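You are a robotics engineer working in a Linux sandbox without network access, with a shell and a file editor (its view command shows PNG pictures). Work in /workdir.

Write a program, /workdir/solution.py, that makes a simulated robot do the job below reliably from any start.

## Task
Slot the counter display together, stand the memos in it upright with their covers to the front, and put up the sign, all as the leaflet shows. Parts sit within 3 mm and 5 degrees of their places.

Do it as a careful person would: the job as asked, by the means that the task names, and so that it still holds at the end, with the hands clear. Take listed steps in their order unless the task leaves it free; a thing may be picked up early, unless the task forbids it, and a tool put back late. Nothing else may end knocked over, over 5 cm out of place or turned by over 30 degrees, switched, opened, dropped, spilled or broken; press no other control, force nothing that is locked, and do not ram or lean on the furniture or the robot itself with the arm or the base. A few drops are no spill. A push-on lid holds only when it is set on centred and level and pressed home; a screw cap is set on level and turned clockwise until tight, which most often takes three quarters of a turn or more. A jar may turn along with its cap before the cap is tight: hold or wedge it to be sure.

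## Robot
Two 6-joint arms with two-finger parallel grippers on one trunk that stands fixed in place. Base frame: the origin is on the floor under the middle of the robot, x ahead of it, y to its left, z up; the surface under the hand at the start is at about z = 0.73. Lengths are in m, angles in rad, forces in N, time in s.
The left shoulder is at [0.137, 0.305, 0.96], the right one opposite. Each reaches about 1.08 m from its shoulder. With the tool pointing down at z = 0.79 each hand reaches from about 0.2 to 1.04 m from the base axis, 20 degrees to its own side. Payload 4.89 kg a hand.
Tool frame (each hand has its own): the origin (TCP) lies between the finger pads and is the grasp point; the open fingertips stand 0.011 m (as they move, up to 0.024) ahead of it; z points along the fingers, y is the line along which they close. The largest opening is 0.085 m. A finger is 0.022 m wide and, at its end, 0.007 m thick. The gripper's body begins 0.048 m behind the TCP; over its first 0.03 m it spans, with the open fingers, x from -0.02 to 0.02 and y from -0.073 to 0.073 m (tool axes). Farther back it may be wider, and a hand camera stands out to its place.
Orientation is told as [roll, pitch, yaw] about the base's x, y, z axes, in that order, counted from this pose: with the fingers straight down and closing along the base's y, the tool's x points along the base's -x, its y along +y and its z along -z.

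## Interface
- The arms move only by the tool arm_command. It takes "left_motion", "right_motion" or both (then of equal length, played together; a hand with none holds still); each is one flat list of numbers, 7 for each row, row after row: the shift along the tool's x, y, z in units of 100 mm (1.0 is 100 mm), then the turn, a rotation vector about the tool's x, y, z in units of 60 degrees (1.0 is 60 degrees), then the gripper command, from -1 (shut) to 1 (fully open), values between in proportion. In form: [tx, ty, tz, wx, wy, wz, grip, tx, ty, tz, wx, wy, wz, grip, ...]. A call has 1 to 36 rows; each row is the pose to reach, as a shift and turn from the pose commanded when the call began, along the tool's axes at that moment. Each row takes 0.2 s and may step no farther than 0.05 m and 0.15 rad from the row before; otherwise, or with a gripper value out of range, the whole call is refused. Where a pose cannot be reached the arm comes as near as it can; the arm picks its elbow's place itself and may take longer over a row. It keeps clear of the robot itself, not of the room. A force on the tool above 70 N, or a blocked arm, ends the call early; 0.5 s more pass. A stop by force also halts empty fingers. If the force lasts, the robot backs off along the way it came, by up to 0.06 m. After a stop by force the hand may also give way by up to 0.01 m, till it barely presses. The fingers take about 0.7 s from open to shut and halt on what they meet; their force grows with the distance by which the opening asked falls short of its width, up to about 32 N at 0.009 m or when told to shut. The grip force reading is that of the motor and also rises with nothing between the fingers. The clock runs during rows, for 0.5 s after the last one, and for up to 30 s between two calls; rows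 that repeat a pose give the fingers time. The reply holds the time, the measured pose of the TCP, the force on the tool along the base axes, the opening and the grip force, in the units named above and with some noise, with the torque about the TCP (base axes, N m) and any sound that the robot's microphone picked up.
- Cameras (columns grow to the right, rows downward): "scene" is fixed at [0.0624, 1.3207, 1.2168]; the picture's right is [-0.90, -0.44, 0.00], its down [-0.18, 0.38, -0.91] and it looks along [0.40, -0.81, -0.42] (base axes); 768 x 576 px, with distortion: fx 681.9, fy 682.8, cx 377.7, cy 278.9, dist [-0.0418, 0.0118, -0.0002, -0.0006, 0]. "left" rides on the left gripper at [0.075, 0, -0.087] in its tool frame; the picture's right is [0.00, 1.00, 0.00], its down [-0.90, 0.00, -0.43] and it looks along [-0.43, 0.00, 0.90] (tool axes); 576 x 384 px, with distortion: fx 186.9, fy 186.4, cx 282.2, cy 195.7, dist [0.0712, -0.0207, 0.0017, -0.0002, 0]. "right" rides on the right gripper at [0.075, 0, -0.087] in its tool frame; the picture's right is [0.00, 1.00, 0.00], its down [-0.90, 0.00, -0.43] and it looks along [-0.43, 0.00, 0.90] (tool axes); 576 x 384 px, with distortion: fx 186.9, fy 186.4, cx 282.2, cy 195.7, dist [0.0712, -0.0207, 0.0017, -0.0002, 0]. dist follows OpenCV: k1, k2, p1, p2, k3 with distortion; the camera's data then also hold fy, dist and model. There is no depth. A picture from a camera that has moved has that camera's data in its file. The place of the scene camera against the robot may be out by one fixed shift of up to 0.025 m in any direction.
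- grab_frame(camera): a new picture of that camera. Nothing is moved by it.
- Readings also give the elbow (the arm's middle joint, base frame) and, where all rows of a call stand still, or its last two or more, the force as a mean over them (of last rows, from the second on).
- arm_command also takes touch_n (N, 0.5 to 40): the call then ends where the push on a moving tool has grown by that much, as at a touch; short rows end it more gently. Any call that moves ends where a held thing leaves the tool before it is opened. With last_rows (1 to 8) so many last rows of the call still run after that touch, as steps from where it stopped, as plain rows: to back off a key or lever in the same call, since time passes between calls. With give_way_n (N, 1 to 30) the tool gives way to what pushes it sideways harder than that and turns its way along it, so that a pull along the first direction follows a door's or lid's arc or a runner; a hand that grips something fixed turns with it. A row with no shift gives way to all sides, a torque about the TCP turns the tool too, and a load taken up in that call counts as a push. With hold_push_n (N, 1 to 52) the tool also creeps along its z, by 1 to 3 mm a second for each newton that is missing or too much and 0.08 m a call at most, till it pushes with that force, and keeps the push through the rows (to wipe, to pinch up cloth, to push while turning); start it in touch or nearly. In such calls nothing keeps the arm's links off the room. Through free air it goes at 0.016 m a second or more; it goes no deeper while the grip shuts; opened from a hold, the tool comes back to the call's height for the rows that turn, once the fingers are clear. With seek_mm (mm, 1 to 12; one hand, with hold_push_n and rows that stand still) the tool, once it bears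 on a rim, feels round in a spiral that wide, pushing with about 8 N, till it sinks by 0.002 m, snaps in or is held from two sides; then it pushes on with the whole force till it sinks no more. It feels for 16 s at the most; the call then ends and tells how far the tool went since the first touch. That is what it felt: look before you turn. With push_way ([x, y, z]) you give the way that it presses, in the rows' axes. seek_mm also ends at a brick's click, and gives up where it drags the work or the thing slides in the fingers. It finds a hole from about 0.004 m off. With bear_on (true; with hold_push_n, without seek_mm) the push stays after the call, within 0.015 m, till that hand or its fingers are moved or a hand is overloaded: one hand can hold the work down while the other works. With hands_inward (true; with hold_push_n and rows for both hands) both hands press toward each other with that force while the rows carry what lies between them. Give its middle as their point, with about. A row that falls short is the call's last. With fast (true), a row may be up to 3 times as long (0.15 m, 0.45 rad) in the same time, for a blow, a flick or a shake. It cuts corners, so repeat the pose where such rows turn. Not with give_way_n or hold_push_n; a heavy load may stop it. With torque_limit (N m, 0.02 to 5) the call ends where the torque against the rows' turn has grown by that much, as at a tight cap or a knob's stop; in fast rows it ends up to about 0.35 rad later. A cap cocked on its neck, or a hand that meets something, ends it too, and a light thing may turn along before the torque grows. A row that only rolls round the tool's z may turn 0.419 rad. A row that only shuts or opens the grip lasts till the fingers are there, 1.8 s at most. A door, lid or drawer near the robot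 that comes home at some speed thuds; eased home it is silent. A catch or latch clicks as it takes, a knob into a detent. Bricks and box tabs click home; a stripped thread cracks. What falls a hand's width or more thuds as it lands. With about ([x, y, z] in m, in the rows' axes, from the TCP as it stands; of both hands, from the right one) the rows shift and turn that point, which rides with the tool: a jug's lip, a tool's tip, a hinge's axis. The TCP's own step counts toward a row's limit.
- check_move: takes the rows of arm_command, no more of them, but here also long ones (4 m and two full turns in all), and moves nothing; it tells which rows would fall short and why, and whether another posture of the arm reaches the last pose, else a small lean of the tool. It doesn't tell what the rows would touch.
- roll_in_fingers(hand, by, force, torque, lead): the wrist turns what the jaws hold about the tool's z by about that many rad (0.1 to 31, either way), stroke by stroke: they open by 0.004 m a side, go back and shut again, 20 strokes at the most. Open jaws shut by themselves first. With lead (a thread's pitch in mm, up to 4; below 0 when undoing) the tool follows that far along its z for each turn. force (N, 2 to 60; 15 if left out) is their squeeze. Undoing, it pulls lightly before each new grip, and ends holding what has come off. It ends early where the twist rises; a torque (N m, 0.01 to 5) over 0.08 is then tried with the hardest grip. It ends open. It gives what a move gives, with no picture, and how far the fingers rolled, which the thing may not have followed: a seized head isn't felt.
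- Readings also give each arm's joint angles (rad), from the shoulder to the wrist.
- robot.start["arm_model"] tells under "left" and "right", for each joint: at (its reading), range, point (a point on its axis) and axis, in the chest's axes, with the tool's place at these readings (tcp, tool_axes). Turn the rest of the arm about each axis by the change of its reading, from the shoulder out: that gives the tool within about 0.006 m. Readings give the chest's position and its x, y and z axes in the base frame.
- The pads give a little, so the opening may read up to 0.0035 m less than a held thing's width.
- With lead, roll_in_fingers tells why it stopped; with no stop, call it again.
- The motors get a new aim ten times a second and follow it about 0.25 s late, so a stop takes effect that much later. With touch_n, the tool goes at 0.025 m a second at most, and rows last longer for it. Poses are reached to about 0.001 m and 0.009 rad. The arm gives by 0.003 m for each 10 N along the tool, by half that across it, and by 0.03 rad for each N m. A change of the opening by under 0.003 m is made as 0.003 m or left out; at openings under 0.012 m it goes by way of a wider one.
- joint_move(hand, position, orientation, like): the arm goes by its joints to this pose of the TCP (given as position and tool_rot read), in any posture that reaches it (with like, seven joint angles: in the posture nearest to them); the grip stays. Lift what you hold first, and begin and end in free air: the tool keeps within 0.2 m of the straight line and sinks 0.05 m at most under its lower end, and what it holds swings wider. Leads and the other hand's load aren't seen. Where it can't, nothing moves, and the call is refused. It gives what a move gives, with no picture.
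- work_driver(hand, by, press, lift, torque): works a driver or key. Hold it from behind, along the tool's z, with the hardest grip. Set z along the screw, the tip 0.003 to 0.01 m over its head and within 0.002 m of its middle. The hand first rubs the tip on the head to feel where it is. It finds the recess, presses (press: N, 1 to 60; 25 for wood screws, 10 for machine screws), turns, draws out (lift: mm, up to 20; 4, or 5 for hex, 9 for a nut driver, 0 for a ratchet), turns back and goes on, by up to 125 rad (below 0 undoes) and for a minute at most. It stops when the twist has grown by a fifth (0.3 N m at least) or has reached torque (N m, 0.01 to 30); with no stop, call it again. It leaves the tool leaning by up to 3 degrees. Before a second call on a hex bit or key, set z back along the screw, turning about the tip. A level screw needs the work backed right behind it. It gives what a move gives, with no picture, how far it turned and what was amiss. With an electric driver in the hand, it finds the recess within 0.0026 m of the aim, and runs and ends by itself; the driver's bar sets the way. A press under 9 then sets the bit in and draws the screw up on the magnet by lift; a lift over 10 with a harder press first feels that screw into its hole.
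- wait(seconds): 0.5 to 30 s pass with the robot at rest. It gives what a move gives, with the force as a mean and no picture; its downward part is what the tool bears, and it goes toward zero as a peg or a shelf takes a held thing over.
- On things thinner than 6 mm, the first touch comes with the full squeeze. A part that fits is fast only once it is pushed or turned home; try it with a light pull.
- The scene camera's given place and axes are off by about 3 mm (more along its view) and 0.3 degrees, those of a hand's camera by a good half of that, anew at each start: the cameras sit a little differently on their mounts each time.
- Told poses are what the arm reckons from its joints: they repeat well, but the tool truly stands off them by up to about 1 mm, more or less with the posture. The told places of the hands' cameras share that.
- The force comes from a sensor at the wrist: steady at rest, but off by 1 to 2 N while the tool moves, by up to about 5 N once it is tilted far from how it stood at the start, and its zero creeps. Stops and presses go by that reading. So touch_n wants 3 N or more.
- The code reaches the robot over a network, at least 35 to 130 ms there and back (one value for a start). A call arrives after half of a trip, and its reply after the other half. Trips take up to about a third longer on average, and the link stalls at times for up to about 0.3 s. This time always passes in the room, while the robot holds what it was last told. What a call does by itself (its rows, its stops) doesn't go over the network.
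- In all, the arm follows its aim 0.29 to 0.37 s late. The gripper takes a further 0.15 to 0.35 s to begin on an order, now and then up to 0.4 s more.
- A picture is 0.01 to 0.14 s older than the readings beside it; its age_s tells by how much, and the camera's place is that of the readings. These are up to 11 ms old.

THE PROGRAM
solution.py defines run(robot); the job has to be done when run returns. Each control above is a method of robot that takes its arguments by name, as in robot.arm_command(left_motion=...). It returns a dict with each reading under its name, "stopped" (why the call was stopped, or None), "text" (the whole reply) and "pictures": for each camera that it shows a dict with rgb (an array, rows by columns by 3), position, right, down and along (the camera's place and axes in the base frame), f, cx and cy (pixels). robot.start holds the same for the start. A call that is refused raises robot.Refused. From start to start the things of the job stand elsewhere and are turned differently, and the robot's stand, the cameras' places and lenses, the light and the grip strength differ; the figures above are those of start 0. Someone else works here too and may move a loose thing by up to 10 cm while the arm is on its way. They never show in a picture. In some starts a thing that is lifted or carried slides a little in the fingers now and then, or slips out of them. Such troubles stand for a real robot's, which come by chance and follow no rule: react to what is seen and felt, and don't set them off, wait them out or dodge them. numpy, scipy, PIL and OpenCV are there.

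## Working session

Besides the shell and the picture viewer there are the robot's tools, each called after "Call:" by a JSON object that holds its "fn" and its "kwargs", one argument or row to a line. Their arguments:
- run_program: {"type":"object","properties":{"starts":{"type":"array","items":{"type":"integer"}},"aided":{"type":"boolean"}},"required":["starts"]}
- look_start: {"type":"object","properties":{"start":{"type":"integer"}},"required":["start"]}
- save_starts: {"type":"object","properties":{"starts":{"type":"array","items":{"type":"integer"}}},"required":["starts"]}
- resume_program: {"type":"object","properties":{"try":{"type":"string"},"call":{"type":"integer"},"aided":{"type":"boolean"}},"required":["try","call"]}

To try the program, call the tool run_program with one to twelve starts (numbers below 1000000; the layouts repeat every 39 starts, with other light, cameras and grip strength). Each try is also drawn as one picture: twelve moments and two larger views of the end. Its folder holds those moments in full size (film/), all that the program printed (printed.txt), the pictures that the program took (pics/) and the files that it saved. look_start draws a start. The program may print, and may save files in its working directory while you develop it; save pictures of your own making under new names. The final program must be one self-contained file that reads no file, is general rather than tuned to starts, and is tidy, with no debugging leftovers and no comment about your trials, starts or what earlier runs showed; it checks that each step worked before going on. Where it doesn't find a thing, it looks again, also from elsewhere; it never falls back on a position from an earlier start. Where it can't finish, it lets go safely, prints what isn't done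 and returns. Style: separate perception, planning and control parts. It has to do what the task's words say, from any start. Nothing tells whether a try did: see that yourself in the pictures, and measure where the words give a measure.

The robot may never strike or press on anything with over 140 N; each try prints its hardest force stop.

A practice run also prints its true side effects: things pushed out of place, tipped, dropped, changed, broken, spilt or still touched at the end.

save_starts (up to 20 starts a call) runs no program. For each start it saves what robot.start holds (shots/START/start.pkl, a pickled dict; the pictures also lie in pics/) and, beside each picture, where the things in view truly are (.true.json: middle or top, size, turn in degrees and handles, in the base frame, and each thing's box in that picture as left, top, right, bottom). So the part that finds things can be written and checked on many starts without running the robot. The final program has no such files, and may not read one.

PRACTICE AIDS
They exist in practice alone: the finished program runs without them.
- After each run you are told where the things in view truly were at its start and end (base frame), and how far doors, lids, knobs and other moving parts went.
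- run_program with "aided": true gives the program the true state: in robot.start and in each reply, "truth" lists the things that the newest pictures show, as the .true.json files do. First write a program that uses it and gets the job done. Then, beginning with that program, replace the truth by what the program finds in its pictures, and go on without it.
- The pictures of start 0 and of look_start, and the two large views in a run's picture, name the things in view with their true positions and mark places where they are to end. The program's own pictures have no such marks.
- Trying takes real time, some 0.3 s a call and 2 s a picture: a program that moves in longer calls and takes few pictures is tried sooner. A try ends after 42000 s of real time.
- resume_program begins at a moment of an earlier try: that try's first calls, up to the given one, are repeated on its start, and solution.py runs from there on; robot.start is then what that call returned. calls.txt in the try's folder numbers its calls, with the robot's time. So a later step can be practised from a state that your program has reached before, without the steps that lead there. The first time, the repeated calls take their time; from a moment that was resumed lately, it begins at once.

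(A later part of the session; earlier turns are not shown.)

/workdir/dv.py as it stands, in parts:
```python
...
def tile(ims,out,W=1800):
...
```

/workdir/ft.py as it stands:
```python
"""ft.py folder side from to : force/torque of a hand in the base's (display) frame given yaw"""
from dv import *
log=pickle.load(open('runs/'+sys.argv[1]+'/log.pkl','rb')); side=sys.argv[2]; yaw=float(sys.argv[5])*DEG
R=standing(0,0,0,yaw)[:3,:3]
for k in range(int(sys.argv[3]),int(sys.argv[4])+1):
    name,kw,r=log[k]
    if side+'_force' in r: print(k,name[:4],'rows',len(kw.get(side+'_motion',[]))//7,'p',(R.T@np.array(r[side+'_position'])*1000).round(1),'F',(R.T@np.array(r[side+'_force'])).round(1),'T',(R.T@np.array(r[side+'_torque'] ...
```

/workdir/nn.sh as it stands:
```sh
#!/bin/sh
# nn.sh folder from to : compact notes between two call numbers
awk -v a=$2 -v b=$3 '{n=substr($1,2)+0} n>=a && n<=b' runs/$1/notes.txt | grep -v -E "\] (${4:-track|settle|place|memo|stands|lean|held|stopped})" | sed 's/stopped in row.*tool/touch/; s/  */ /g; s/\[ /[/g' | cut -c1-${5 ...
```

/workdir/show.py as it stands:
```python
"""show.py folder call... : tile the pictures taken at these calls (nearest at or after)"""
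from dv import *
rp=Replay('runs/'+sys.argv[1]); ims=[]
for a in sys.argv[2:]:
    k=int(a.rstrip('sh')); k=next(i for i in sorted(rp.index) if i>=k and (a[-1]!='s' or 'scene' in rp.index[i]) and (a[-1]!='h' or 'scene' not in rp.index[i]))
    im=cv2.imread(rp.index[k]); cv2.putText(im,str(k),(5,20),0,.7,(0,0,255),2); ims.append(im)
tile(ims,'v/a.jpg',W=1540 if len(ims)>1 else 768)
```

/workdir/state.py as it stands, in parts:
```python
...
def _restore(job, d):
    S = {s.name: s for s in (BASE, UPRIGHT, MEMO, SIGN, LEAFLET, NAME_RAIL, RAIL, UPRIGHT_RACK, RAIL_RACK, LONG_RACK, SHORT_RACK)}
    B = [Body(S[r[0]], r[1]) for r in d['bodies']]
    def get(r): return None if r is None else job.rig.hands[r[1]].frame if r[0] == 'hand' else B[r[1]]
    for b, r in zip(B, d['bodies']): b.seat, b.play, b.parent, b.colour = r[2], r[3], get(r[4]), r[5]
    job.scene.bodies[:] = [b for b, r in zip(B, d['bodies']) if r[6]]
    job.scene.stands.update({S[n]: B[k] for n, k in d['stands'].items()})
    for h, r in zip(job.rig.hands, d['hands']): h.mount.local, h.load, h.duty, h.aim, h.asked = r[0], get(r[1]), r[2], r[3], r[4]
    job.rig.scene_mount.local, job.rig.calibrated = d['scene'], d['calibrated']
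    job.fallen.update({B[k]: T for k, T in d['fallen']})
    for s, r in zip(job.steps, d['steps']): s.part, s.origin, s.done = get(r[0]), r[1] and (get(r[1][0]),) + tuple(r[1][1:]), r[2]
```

```bash
cd /workdir && grep -n " at " runs/014_start164/notes.txt | cut -c1-12 | tr '\n' ' '; python3 - <<'EOF'
from dv import *
import glob
fs=sorted(glob.glob('runs/014_start164/pics/*.png')); print(len(fs), fs[:4], fs[-3:])
L=[f for f in fs if 'left' in f][-9:]
tile([cv2.resize(cv2.imread(f)[0:260,200:380],None,fx=1.4,fy=1.4) for f in L[1:7]],'v/a.jpg',W=1520)
EOF
```

```text
13:[19] at [ 17:[23] at [ 25:[39] at [ 33:[54] at [ 41:[69] at [ 49:[84] at [ 57:[99] at [ 65:[114] at  73:[129] at  18 ['runs/014_start164/pics/277_left.png', 'runs/014_start164/pics/278_scene.png', 'runs/014_start164/pics/281_left.png', 'runs/014_start164/pics/282_scene.png'] ['runs/014_start164/pics/373_scene.png', 'runs/014_start164/pics/387_left.png', 'runs/014_start164/pics/388_scene.png']
```

View /workdir/v/a.jpg

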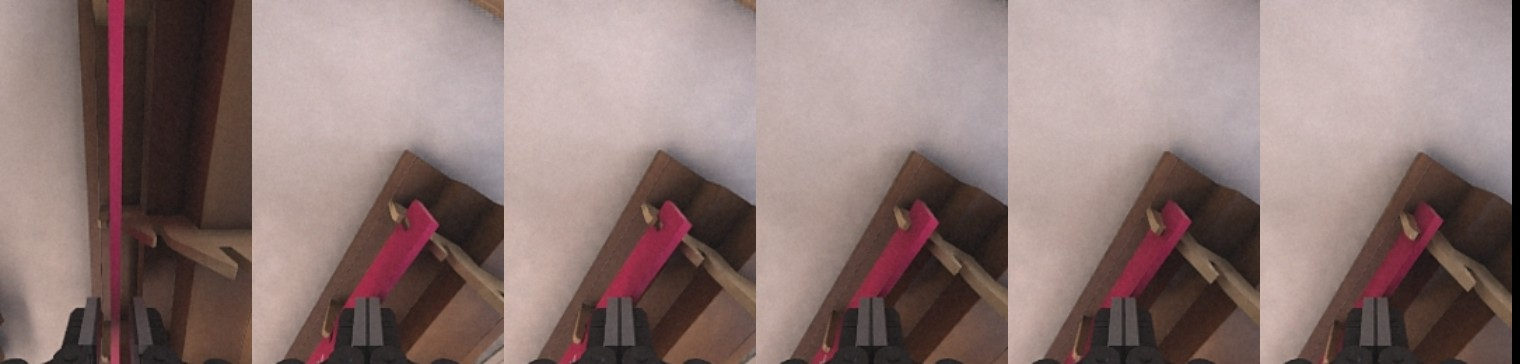

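```bash
cd /workdir && sed -i 's/= r\[0\], get(r\[1\]), r\[2\], r\[3\], r\[4\]/= r[0], get(r[1]), {x: x for x in (RESTING, WORKING, WATCHING)}[r[2]], r[3], r[4]/' state.py; grep -E "aimed|lowered|==|pressed|sits|TROUBLE|DROP|handover|watcher" runs/013_start160/notes.txt | sed 's/  */ /g; s/\[ /[/g' | cut -c1-110 | awk 'NR<=24 || NR>=64' | head -80
```

```text
[41] == upright 1 left [19. 0. 101.85 180. -0. 0. ]
[53] watcher [77.5 235.61 179.95]
[66] aimed (0, 0) [-0.14 -0.5 -0.53 0.05 -0.1 -0.02]
[70] lowered True 68.17 [-1.21 -0.26 67.12 -0.09 -1.66 -0.37] [-0.5 0.2 1. ]
[74] lowered True 68.32 [-1.76 -0.23 67.23 -0.19 -1.72 -0.6 ] [-0.6 0. 1.1]
[79] aimed (0, 0) [-0.62 0.01 -0.23 -0.05 0.11 -0.27]
[83] lowered True 68.22 [-1.29 0.08 67.41 0.12 -1.27 -0.35] [-0.9 -0.7 0.7]
[87] lowered True 68.22 [-1.26 0.14 67.41 0.13 -1.28 -0.42] [-0.7 -0.6 0.6]
[96] aimed (0, 1) [-0.28 0.3 0.63 0.09 0.03 -0.16]
[100] lowered True 68.18 [-1.4 0.71 67.38 -0.05 -1.25 -0.36] [-0.3 0.2 1.5]
[104] lowered True 68.18 [-1.4 0.62 67.38 -0.21 -1.26 -0.5 ] [-0.1 0.1 1.1]
[105] TROUBLE upright 1 the part does not go in
[108] watcher [77.16 235.17 179.77]
[117] aimed (0, -1) [-0.19 -0.14 0.04 -0.2 -0.12 0.16]
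[121] lowered True 68.00 [-1.13 -0.75 66.72 -0.2 -2.01 0.28] [-0.2 -0.4 0.8]
[125] lowered True 68.05 [-1.11 -0.74 66.65 -0.21 -2.19 0.26] [-0.5 0.1 0.7]
[132] aimed (1, 0) [-0.38 0.14 0.21 -0.15 0.16 0.06]
[136] lowered True 67.98 [-0.57 -0.3 67.11 0.14 -1.36 -0.05] [-0.3 -0.6 0. ]
[140] lowered True 68.05 [0.02 -0.07 67.15 0.11 -1.4 -0.04] [0. -0.4 0.4]
[148] aimed (-1, 0) [0.51 -0.31 -0.51 -0.18 0.12 -0.09]
[152] lowered True 66.31 [-1.55 -0.71 65.34 -0.01 -1.53 -0.43] [0.7 0. 0.1]
[156] lowered True 66.18 [-1.7 -1. 65.15 0.11 -1.62 -0.37] [0.8 -0.2 0.1]
[157] TROUBLE upright 1 the part does not go in
[160] watcher [77.39 234.95 179.98]
[356] lowered True 6.51 [-1.16 0.72 6.21 -0.09 0.47 -0.66] [-2.6 -0.6 1.6]
[360] lowered True 6.64 [-1.5 0.59 5.96 -0.14 1.07 -0.51] [-0.4 -0.4 0.3]
[370] TROUBLE upright 1 the base has been moved
[372] watcher [81.26 233.62 179.75]
[386] aimed (0, 0) [0.57 -0.33 -0.41 -0.15 -0. -0. ]
[390] lowered True 68.43 [-0.1 0.21 67.18 -0.05 -1.96 -0.22] [0.1 0. 0.5]
[394] lowered True 68.53 [-0.09 0.36 67.22 -0.02 -2.07 -0.32] [-0.1 -0.1 0.6]
[402] aimed (0, 0) [-0.26 0.42 -0.14 0.35 0.21 0.02]
[406] lowered True 68.20 [-0.63 0.08 67.24 0.22 -1.51 -0.04] [0.3 0.2 0. ]
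[410] lowered True 68.33 [-0.51 0.14 67.33 0.18 -1.57 -0.14] [0.1 0.3 -0.3]
[415] aimed (0, 1) [0.04 -0.25 -0.03 -0.24 -0.08 -0.02]
[419] lowered True 68.47 [-0.33 0.08 67.28 -0.33 -1.87 -0.09] [0.1 -0.2 0.8]
[423] lowered True 68.60 [-0.06 0.17 67.27 -0.26 -2.08 -0.12] [0. -0.1 0.7]
[424] TROUBLE upright 1 the part does not go in
[427] watcher [82.03 233.36 179.72]
[440] aimed (0, -1) [0.2 -0.37 0.51 -0.06 0.22 -0.09]
[444] lowered True 68.25 [-0.94 -0.45 67.07 0.26 -1.85 0.13] [0.2 -0.1 0.7]
[448] lowered True 68.34 [-0.42 -0.37 67. 0.36 -2.1 0.41] [0.4 0.3 0.6]
[457] aimed (1, 0) [0.43 0.05 -0.92 -0.12 -0.17 -0.28]
[461] lowered True 68.09 [0.1 -0.09 66.75 0.27 -2.1 0.26] [-0.2 -0.1 -1.1]
[465] lowered False 46.81 [0.24 0.01 45.93 0.42 -1.39 0.08] [1.2 -0.1 6.2]
[469] lowered False 44.77 [0.36 0.29 43.96 0.72 -1.27 0.03] [1.4 -0.6 6.6]
[473] lowered True 1.48 [-0.93 0.6 0.78 0.55 1.09 -0.25] [0.8 0.1 0.5]
[478] sits upright 0.77 [-0.19 -0.2 0.92] 1.40 [0.41 1.01 0.32]
[478] == upright 2 left [19. 0. 101.85 180. -0. 0. ]
[492] watcher [81.71 233.12 199.24]
[505] aimed (0, 0) [-0.17 -0.51 0.24 -0.05 0.03 -0.03]
[509] lowered False 46.89 [-0.71 -0.44 45.7 0.07 -1.87 0.49] [-0.6 1.2 4.8]
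[513] lowered False 43.49 [-0.62 -0.5 42.45 -0.25 -1.63 1.04] [-0.8 1. 5.8]
[517] lowered True 36.28 [0.11 -0.38 35.27 -0.41 -1.59 0.89] [-0.7 0.9 -3.9]
[521] lowered True 29.79 [-0.32 -0.55 28.72 -0.35 -1.68 0.9 ] [-0.5 0.3 -3.4]
[525] lowered True 8.39 [-1.35 -0.75 8.05 -0.14 -0.54 1.04] [-1.5 -0.3 -1.2]
[529] lowered True 8.70 [-1.56 -0.75 8.28 -0.13 -0.66 0.91] [-3.1 -0.6 0.9]
[539] aimed (0, 0) [-0.34 0.56 -0.54 0.23 -0.04 0.21]
[543] lowered False 46.16 [-1.24 0.08 45.28 0.23 -1.38 0.09] [0.3 -0.1 4.4]
[547] lowered True 7.73 [-0.45 -0.22 6.96 0.15 -1.2 0.12] [-3. 0.1 1.6]
[551] lowered True 8.15 [-0.42 -0.54 7.11 0.1 -1.63 0.28] [-4.2 -0.5 1.2]
[558] aimed (0, 1) [0.14 0.09 -0.34 0.03 0.17 0.23]
[562] lowered False 46.95 [-1.36 0.24 46.17 -0.09 -1.22 0.14] [-0.5 0.6 4.8]
[566] lowered False 43.58 [-0.99 0.46 42.8 0.09 -1.22 0.28] [-0.7 0.2 4.4]
[570] lowered True 9.19 [-0.86 -0.3 8.08 0.01 -1.74 0.18] [-3.7 0.1 1.8]
[574] lowered True 9.32 [-0.76 -0.56 8.11 -0.01 -1.89 0.11] [-3.7 -0.3 1.4]
[575] TROUBLE upright 2 the part does not go in
[579] watcher [20.72 246.42 199.13]
[590] aimed (0, -1) [-0.52 -0.36 -0.48 -0.17 0.23 -0.12]
[594] lowered False 46.04 [-1.9 -0.04 45.27 0. -1.2 -0.2 ] [-0.8 0.1 4.5]
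[598] lowered True 7.87 [-2.5 -0.31 7.68 0.06 -0.3 -0.03] [-3.1 -1.1 2. ]
[602] lowered True 7.75 [-2.95 -0.24 7.69 0.13 -0.09 -0.22] [-2.7 -1.5 2.1]
[609] aimed (1, 0) [-0.31 0.01 0.27 0.04 0.22 -0.02]
[613] lowered False 46.20 [0.31 0.32 45.56 0.01 -1. 0.1 ] [-1. 0.2 4.4]
[617] lowered False 43.49 [0.42 0.36 42.94 0.02 -0.86 0.09] [-0.3 0.3 4.4]
[621] lowered True 0.19 [-0.06 -0.19 0.15 0.03 -0.07 0.24] [0.3 -0.6 -0.1]
[626] sits upright 0.72 [0.11 0.21 0.54] 0.57 [-0.04 0.05 0.23]
[626] == upright 3 left [19. 0. 101.85 0. 180. 0. ]
[641] watcher [28.77 322.13 223.62]
[654] aimed (0, 0) [-0.01 0.06 -0.17 0.11 0.1 0.25]
```

```bash
cd /workdir && ./nn.sh 013_start168 217 290 'settle|place|memo|lean|locate|held' 150 | grep -E "track|lost|stands|TROUB|==" | head -32; python3 show.py 013_start168 269 219
```

```text
[217] track base 0.72 2452 [0.16 0.02 0. ] | 0.71 1038 [-0.1 -0. -0.1] | 0.69 465 [-0.1 -1. 0.2] | 0.75 949 [0.1 0.2 -1. ]
[217] == name rail left [-2.68 0. 47.37 177.27 -0. 31.26]
[222] track rail rack 0.40 520 [1.24 1.94 -0.04] | 0.40 520 [0. -0. 0.4]
[222] lost rail rack 0.40 520
[227] track rail rack 0.54 2526 [0.18 0.19 0.05] | 0.67 848 [0.5 0.2 0.4] | 0.47 867 [-0.1 -0.2 0.4] | 0.48 811 [0.9 -0.9 1.8]
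[227] TROUBLE name rail the rail rack was hard to see
[229] == name rail left [-2.68 0. 47.37 177.27 -0. 31.26]
[232] track rail rack 0.46 528 [1.4 1.51 -0.05] | 0.46 528 [0. -0. 0.3]
[232] stands 0.52/1369 0.86/75 0.00/0 0.73/204 0.58/752 0.49/185
[234] track rail rack 0.55 454 [0.08 -0.88 0.09] | 0.55 454 [0. 0. -0.]
[245] track base 0.71 2447 [-0.78 0.09 -0.01] | 0.65 481 [-0.1 -0.1 -0.5] | 0.70 1020 [1.3 0.8 -0.1] | 0.75 946 [0.2 0.9 -1.3]
[245] stands 0.66/1249 0.69/970 0.85/71 0.69/725 0.71/2447 0.43/354
[249] track base 0.68 1823 [-0.58 -0.09 -0.04] | 0.68 454 [0. -0.2 0.1] | 0.62 653 [1.5 0.7 0.5] | 0.73 716 [0.4 1. -2.4]
[249] stands 0.58/1241 0.60/574 0.00/0 0.56/711 0.68/1823 0.49/316
[254] track base 0.71 1780 [-0.05 -0.06 0.02] | 0.68 423 [-0.1 -0.3 0.2] | 0.68 694 [1.8 1.1 -0.1] | 0.75 663 [0.4 1.1 -2.9]
[258] track base 0.72 1682 [-0.01 -0.2 0.01] | 0.71 365 [-0.1 -0.2 -0. ] | 0.67 671 [1.5 0.8 -0.3] | 0.77 646 [0.5 1.1 -2.6]
[267] track base 0.71 2530 [0.63 0.58 0.03] | 0.66 697 [-0.2 -0.2 -0.1] | 0.70 963 [1.1 0.2 0.4] | 0.77 870 [-0.1 0.9 -2.1]
[267] == rail 1 left [-3.68 0. 46.93 174.65 -0. 43.55]
[271] track rail rack 0.35 376 [0.16 0.1 -0.18] | 0.35 376 [0. 0. 0.]
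[271] lost rail rack 0.35 376
[276] track rail rack 0.56 2018 [-2.2 0.57 -0.05] | 0.76 680 [0.8 1. 0.8] | 0.42 676 [-0.3 -1.2 2.1] | 0.50 662 [0.9 -0.5 1.3]
[276] TROUBLE rail 1 the rail rack was hard to see
[278] == rail 1 left [-3.68 0. 46.93 174.65 -0. 43.55]
[281] track rail rack 0.33 358 [1.07 1.94 -0.47] | 0.33 358 [-0.1 0. 0. ]
[281] lost rail rack 0.33 358
[286] track rail rack 0.60 2024 [-1.41 0.63 -0.02] | 0.76 678 [0.9 1.2 0.8] | 0.50 685 [-0.4 -1.4 3.4] | 0.54 661 [1. -0.1 1.3]
[286] TROUBLE rail 1 the rail rack was hard to see
[288] == rail 1 left [-3.68 0. 46.93 174.65 -0. 43.55]
```

View /workdir/v/a.jpg

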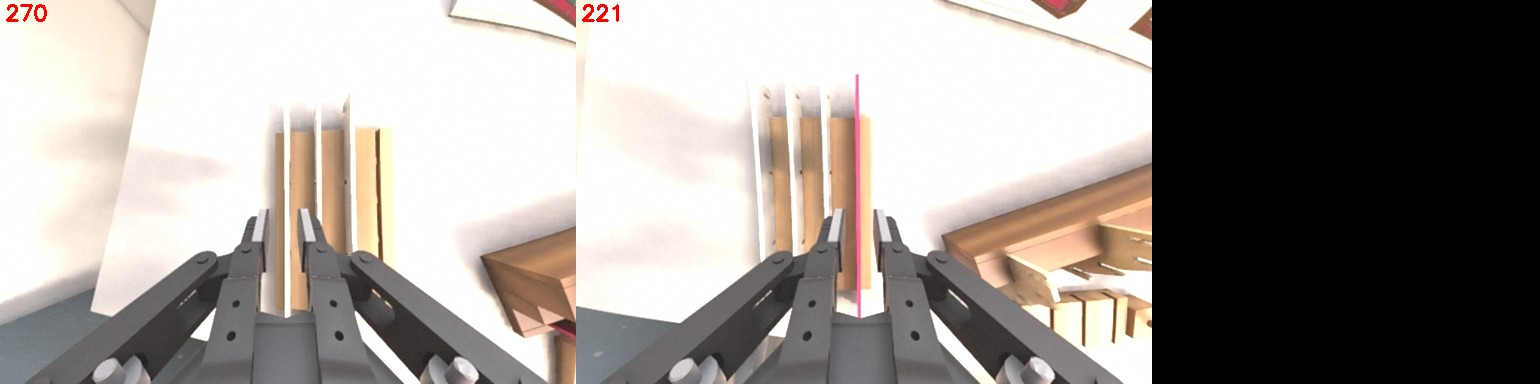

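```bash
cd /workdir && grep -E "lowered|==|pressed|sits|TROUBLE|DROP|handover|watcher|lost|shift|base move|gripped|lifted" runs/013_start157/notes.txt | sed 's/  */ /g; s/\[ /[/g' | cut -c1-105 | awk '{n=substr($1,2)+0} (n>=181 && n<=215) || (n>=300 && n<=325) || n>=440' | head -90
```

```text
[181] sits upright 0.79 [0.11 -0.24 0.09] 0.38 [0.11 0.62 0.21]
[181] == upright 2 right [27. 0. 101.85 0. 180. 0. ]
[190] gripped 4.10 [0.6 1. 0.5] [0.32 -0.36 1.05 -0.29 -0.13 -0.04]
[191] TROUBLE upright 2 the upright has left the fingers
[191] DROP upright [670.37 25.21 772.11 0.21 -0.11 -62.62]
[201] == upright 2 left [19. 0. 101.85 180. -0. 0. ]
[213] gripped 4.10 [0.4 -0.1 0.6] [0.86 -0.11 -0.27 0.17 -0.37 0.19]
[215] lifted [0.1 0.1 -0.3] 0.74 591 0.70 651
[300] lowered True 0.66 [-0.58 -0.09 0.33 -0.19 0.53 0.32] [1.4 -0.6 0.9]
[305] sits upright 0.72 [-0.11 0.29 0.8 ] 0.92 [0.02 0.26 -0.03]
[305] == upright 4 left [18.71 0. 101.86 -179.89 0. 6.28]
[314] gripped 4.10 [0.6 -0.1 0.6] [0.32 -0.05 -0.25 -0.01 -0.15 -0.19]
[316] lifted [0.3 -0.9 -0.8] 0.75 314 0.68 315
[317] watcher [48.61 319.85 223.98]
[440] sits name rail 0.75 [-0.32 -0.54 -0.64] -0.27 [0.63 -0.14 0.02]
[440] == rail 1 left [-1.63 0. 47.67 179.01 -0. 18.82]
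[450] gripped 4.10 [-0.5 0.8 0.9] [-0.02 -0.27 0.17 0.26 -0.02 0.14]
[452] lifted [-1.1 0.6 -0.4] 0.69 257 0.69 269
[454] watcher [-255.01 201.46 171.72]
[467] lowered False 27.12 [-0.62 -0.19 25.7 -0.32 0.56 0.04] [0.9 1.5 2.6]
[471] lowered True 0.26 [-0.5 -0.54 0.14 -0.15 0.05 0.02] [0.8 1. 2. ]
[476] pressed left [6.58 -3.8 64.96 171.48 -45.95 11.99] True 1.64 [-0.7 0.5 1.4]
[480] sits rail 0.74 [0.18 -0.27 0.3 ] 0.36 [0.72 -0.01 -0.03]
[480] == rail 2 left [-2.68 0. 47.37 177.27 -0. 31.26]
[490] gripped 4.10 [-0.8 0.9 0.5] [-1.28 -0.14 0.99 0.1 -0. 0.03]
[492] lifted [-1.2 0.6 -0.3] 0.61 166 0.61 178
[494] watcher [-119.9 302.19 156.71]
[504] TROUBLE rail 2 the rail rack has been moved
[506] watcher [-120.02 302.04 156.32]
[519] lowered False 26.14 [1.04 -0.59 25.24 -0.01 -0.36 0.16] [0.8 1.9 2.3]
[523] lowered True 12.92 [-0.45 -0.37 6.35 -0.22 2.62 -0.03] [0.8 1.3 2.1]
[528] pressed left [0. 0. 63.66 173.87 46.59 -0. ] True 1.74 [0. 0.3 1.5]
[532] sits rail 0.77 [0.18 -0.28 -0.72] -0.04 [1.91 -0.24 0.09]
[532] == rail 3 left [-15.82 0. 50.82 176.07 -0. 37.42]
[543] gripped 4.10 [-1.2 1.3 1.5] [-0.62 -0.67 0.18 0.12 -0.28 -0.15]
[545] lifted [-1.4 0.6 0. ] 0.18 79 0.20 74
[547] watcher None
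[559] lowered False 25.40 [-0.37 0.47 25.39 0.19 0. 0.07] [0.3 1.3 3.6]
[562] lowered True 20.79 [-0.5 0.36 19.9 -0.02 -0.35 0.11] [1.1 1.1 2.8]
[565] lowered True 20.51 [-0.68 0.45 19.84 0.49 -0.27 0.07] [0.2 0.9 2.2]
[572] lowered False 25.44 [0.22 0.46 24.7 -0.06 -0.29 0.03] [0.3 1.6 3.5]
[575] lowered True 19.40 [0.19 0.36 19.31 -0.04 -0.04 0.08] [1. 1.2 2.4]
[578] lowered True 19.34 [0.14 0.31 19.23 -0.01 -0.04 0.09] [0.1 1.3 2.3]
[587] lowered False 25.26 [-0.25 0.59 24.09 -0.07 -0.47 0.03] [0.8 1.3 3. ]
[590] lowered True 20.58 [-0.75 0.42 19.89 -0.19 -0.28 0.04] [0. 1.8 3.1]
[593] lowered True 20.70 [-0.57 0.43 19.88 -0.16 -0.33 0.09] [0.3 1.4 2.9]
[594] TROUBLE rail 3 the part does not go in
[596] watcher None
[598] TROUBLE rail 3 the part cannot be brought to its seat as it is held
[599] handover [747.48 -80.86 1088.3 124.27 -103.81 26.22] [110.83 -0. 51.82 -179.89 0. 6.28]
[609] gripped 4.10 [1.6 1. -0.4] [0.82 0.01 0.31 0.01 -0.11 0.02]
[613] watcher [-36.82 -243.04 133.17]
[630] lowered False 26.50 [-0.56 0.01 24.94 0.26 0.62 -0.08] [0.8 0.7 2. ]
[634] lowered False 18.55 [-0.74 -0.07 11.16 0.38 2.94 -0.07] [-0.5 -2.2 1.8]
[644] lowered False 26.14 [-0.08 2.14 25.32 0.21 0.33 -0.09] [1.5 1.5 1.3]
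[648] lowered True 21.16 [-0.27 2.31 18.86 0.09 0.92 -0.44] [0.8 1.3 -0.3]
[652] lowered True 21.38 [-0.34 2.24 18.93 -0.15 0.97 -0.4 ] [1. 1.2 -0.2]
[665] lowered False 25.40 [0.25 -1.64 24.82 -0.03 0.23 -0.13] [1.2 1.5 1.7]
[669] lowered True 18.65 [0.28 -1.54 18.4 -0.04 0.1 -0.18] [0.9 0.7 1. ]
[673] lowered True 18.64 [0.15 -1.55 18.37 -0.01 0.11 -0.16] [0.7 0.5 0.1]
[674] TROUBLE rail 3 the part does not go in
[677] watcher [-36.92 -243.33 132.16]
[681] lost base 0.36 1774
[684] TROUBLE rail 3 the rail has left the fingers
[684] DROP rail [640.54 186.83 981.55 -4.89 -34.18 -68.21]
```

```bash
cd /workdir && python3 ft.py 013_start160 left 455 474 187 | cut -c1-120; python3 ft.py 013_start160 left 608 622 187 | cut -c1-120;  python3 ft.py 013_start164 left 99 106 -0.8 | cut -c1-120; python3 ft.py 013_start164 left 150 158 -0.8 | cut -c1-120
```

```text
455 arm_ rows 1 p [-587.9 -281.3  929.5] F [-0.3 -0.5  0. ] T [ 0.06 -0.03 -0.01] w 4.1 29.8 
456 arm_ rows 1 p [-590.  -280.4  930.7] F [-0.2  0.  -0.3] T [ 0.01 -0.   -0.01] w 4.1 30.3 
457 arm_ rows 1 p [-588.9 -280.5  929. ] F [-0.3 -0.1 -0.5] T [ 0.01 -0.04 -0.01] w 4.1 29.6 
458 arm_ rows 18 p [-589.8 -280.6  924.7] F [ 0.2  0.1 -1.1] T [ 0.    0.03 -0.01] w 4.1 30.0 STOP
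462 arm_ rows 16 p [-588.1 -280.5  903.7] F [-1.2  0.2  6.2] T [ 0.02  0.05 -0.08] w 4.1 30.4 
466 arm_ rows 2 p [-587.7 -280.7  901.5] F [-1.3  0.8  6.6] T [ 0.08  0.12 -0.12] w 4.1 30.2 
470 arm_ rows 33 p [-584.2 -280.3  856.1] F [-0.8 -0.   0.5] T [ 0.06  0.15 -0.15] w 4.1 29.9 STOP
474 arm_ rows 4 p [-584.3 -280.9  856.3] F [ 0.1 -0.9 -0.2] T [ 0.13  0.04 -0.02] w 16.0 0.1 
608 arm_ rows 1 p [-598.4 -366.1  906.8] F [1.1 0.2 0.3] T [-0.03  0.17 -0.02] w 4.1 30.4 
609 arm_ rows 1 p [-597.3 -366.   907.4] F [ 0.5  0.  -0.1] T [-0.01  0.09 -0.02] w 4.1 30.5 
610 arm_ rows 19 p [-596.2 -365.7  881.8] F [ 1.  -0.3  4.4] T [ 0.01  0.24 -0.02] w 4.1 30.0 
614 arm_ rows 2 p [-595.8 -365.6  878.7] F [ 0.3 -0.3  4.4] T [ 0.03  0.25 -0.01] w 4.1 30.2 
618 arm_ rows 32 p [-594.4 -365.6  835.4] F [-0.2  0.6 -0.1] T [-0.05  0.2  -0.02] w 4.1 30.9 STOP
622 arm_ rows 4 p [-593.4 -365.5  835.2] F [0.4 0.6 0.5] T [-0.07  0.06 -0.02] w 16.0 0.0 
100 arm_ rows 1 p [654.3 481.9 906.9] F [0.3 0.3 0. ] T [-0.03  0.05 -0.01] w 4.1 21.4 
101 arm_ rows 19 p [654.8 481.8 879.7] F [-0.2  0.3  2.8] T [-0.05  0.09  0.  ] w 4.1 21.6 
105 arm_ rows 33 p [658.5 481.6 840.5] F [0.3 0.  1.4] T [-0.    0.02 -0.01] w 4.1 21.2 STOP
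150 arm_ rows 1 p [646.1 393.9 908.3] F [ 0.1  0.  -0.1] T [-0.01  0.04 -0.01] w 4.1 21.9 
151 arm_ rows 1 p [645.6 394.7 908.1] F [ 0.3 -0.2  0. ] T [ 0.02  0.07 -0.01] w 4.1 21.8 
152 arm_ rows 1 p [645.6 394.5 908. ] F [ 0.3 -0.4  0.4] T [ 0.05  0.06 -0.01] w 4.1 22.2 
153 arm_ rows 19 p [647.2 394.3 881.6] F [-0.2 -0.3  4.8] T [-0.01  0.08  0.02] w 4.1 21.8 
157 arm_ rows 34 p [649.8 394.  836.1] F [ 0.5 -0.3  0.1] T [0.03 0.   0.01] w 4.1 21.6 STOP
```

```bash
cd /workdir && grep -E "lowered|==|aimed|TROUBLE|DROP|held" runs/013_start160/notes.txt | sed 's/  */ /g; s/\[ /[/g' | cut -c1-100 | tail -14; cp -r src src_v3
```

```text
[751] TROUBLE upright 4 the part does not go in
[760] held 1.04 [-0.01 0. -0.04 -0.15 -0.06 0.18] [0.33 0.14 0.17 0.11 0.12 0.16]
[764] held 0.85 [-0.01 0.01 0.01 0.12 -0.03 0.01] [0.33 0.14 0.16 0.11 0.12 0.14]
[769] aimed (0, -1) [0.25 0.3 -0.75 0.19 -0.01 -0.05]
[773] held 0.61 [-0.12 -0.03 -0.01 -0.14 0.01 -0.14] [0.33 0.14 0.18 0.11 0.13 0.15]
[773] lowered False 46.89 [-0.69 -0.7 46.02 -0.16 -1.37 0.19] [-0.5 0.1 6. ]
[777] held 0.23 [-0.09 -0.01 -0.01 -0.1 -0.01 -0.12] [0.33 0.14 0.18 0.11 0.13 0.15]
[777] lowered False 43.87 [-0.48 -0.85 43.03 -0.22 -1.31 0.05] [-0.2 0.1 5.7]
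[781] held 1.10 [-0.07 0.01 0.04 -0.1 0.02 0.08] [0.33 0.14 0.22 0.12 0.15 0.16]
[781] lowered True 7.56 [-1.94 -0.78 7.4 -0.27 -0.25 -0.17] [-3.6 0. 1.1]
[785] held 0.39 [-0.06 0.01 -0.11 -0.05 -0. 0.02] [0.33 0.14 0.21 0.12 0.15 0.16]
[785] lowered True 7.41 [-2.2 -0.82 7.4 -0.35 0.01 -0.21] [-4. 0.5 1.7]
[793] TROUBLE upright 4 the upright has left the fingers
[793] DROP upright [498.18 596.94 911.35 5.3 -18. -164.71]
```

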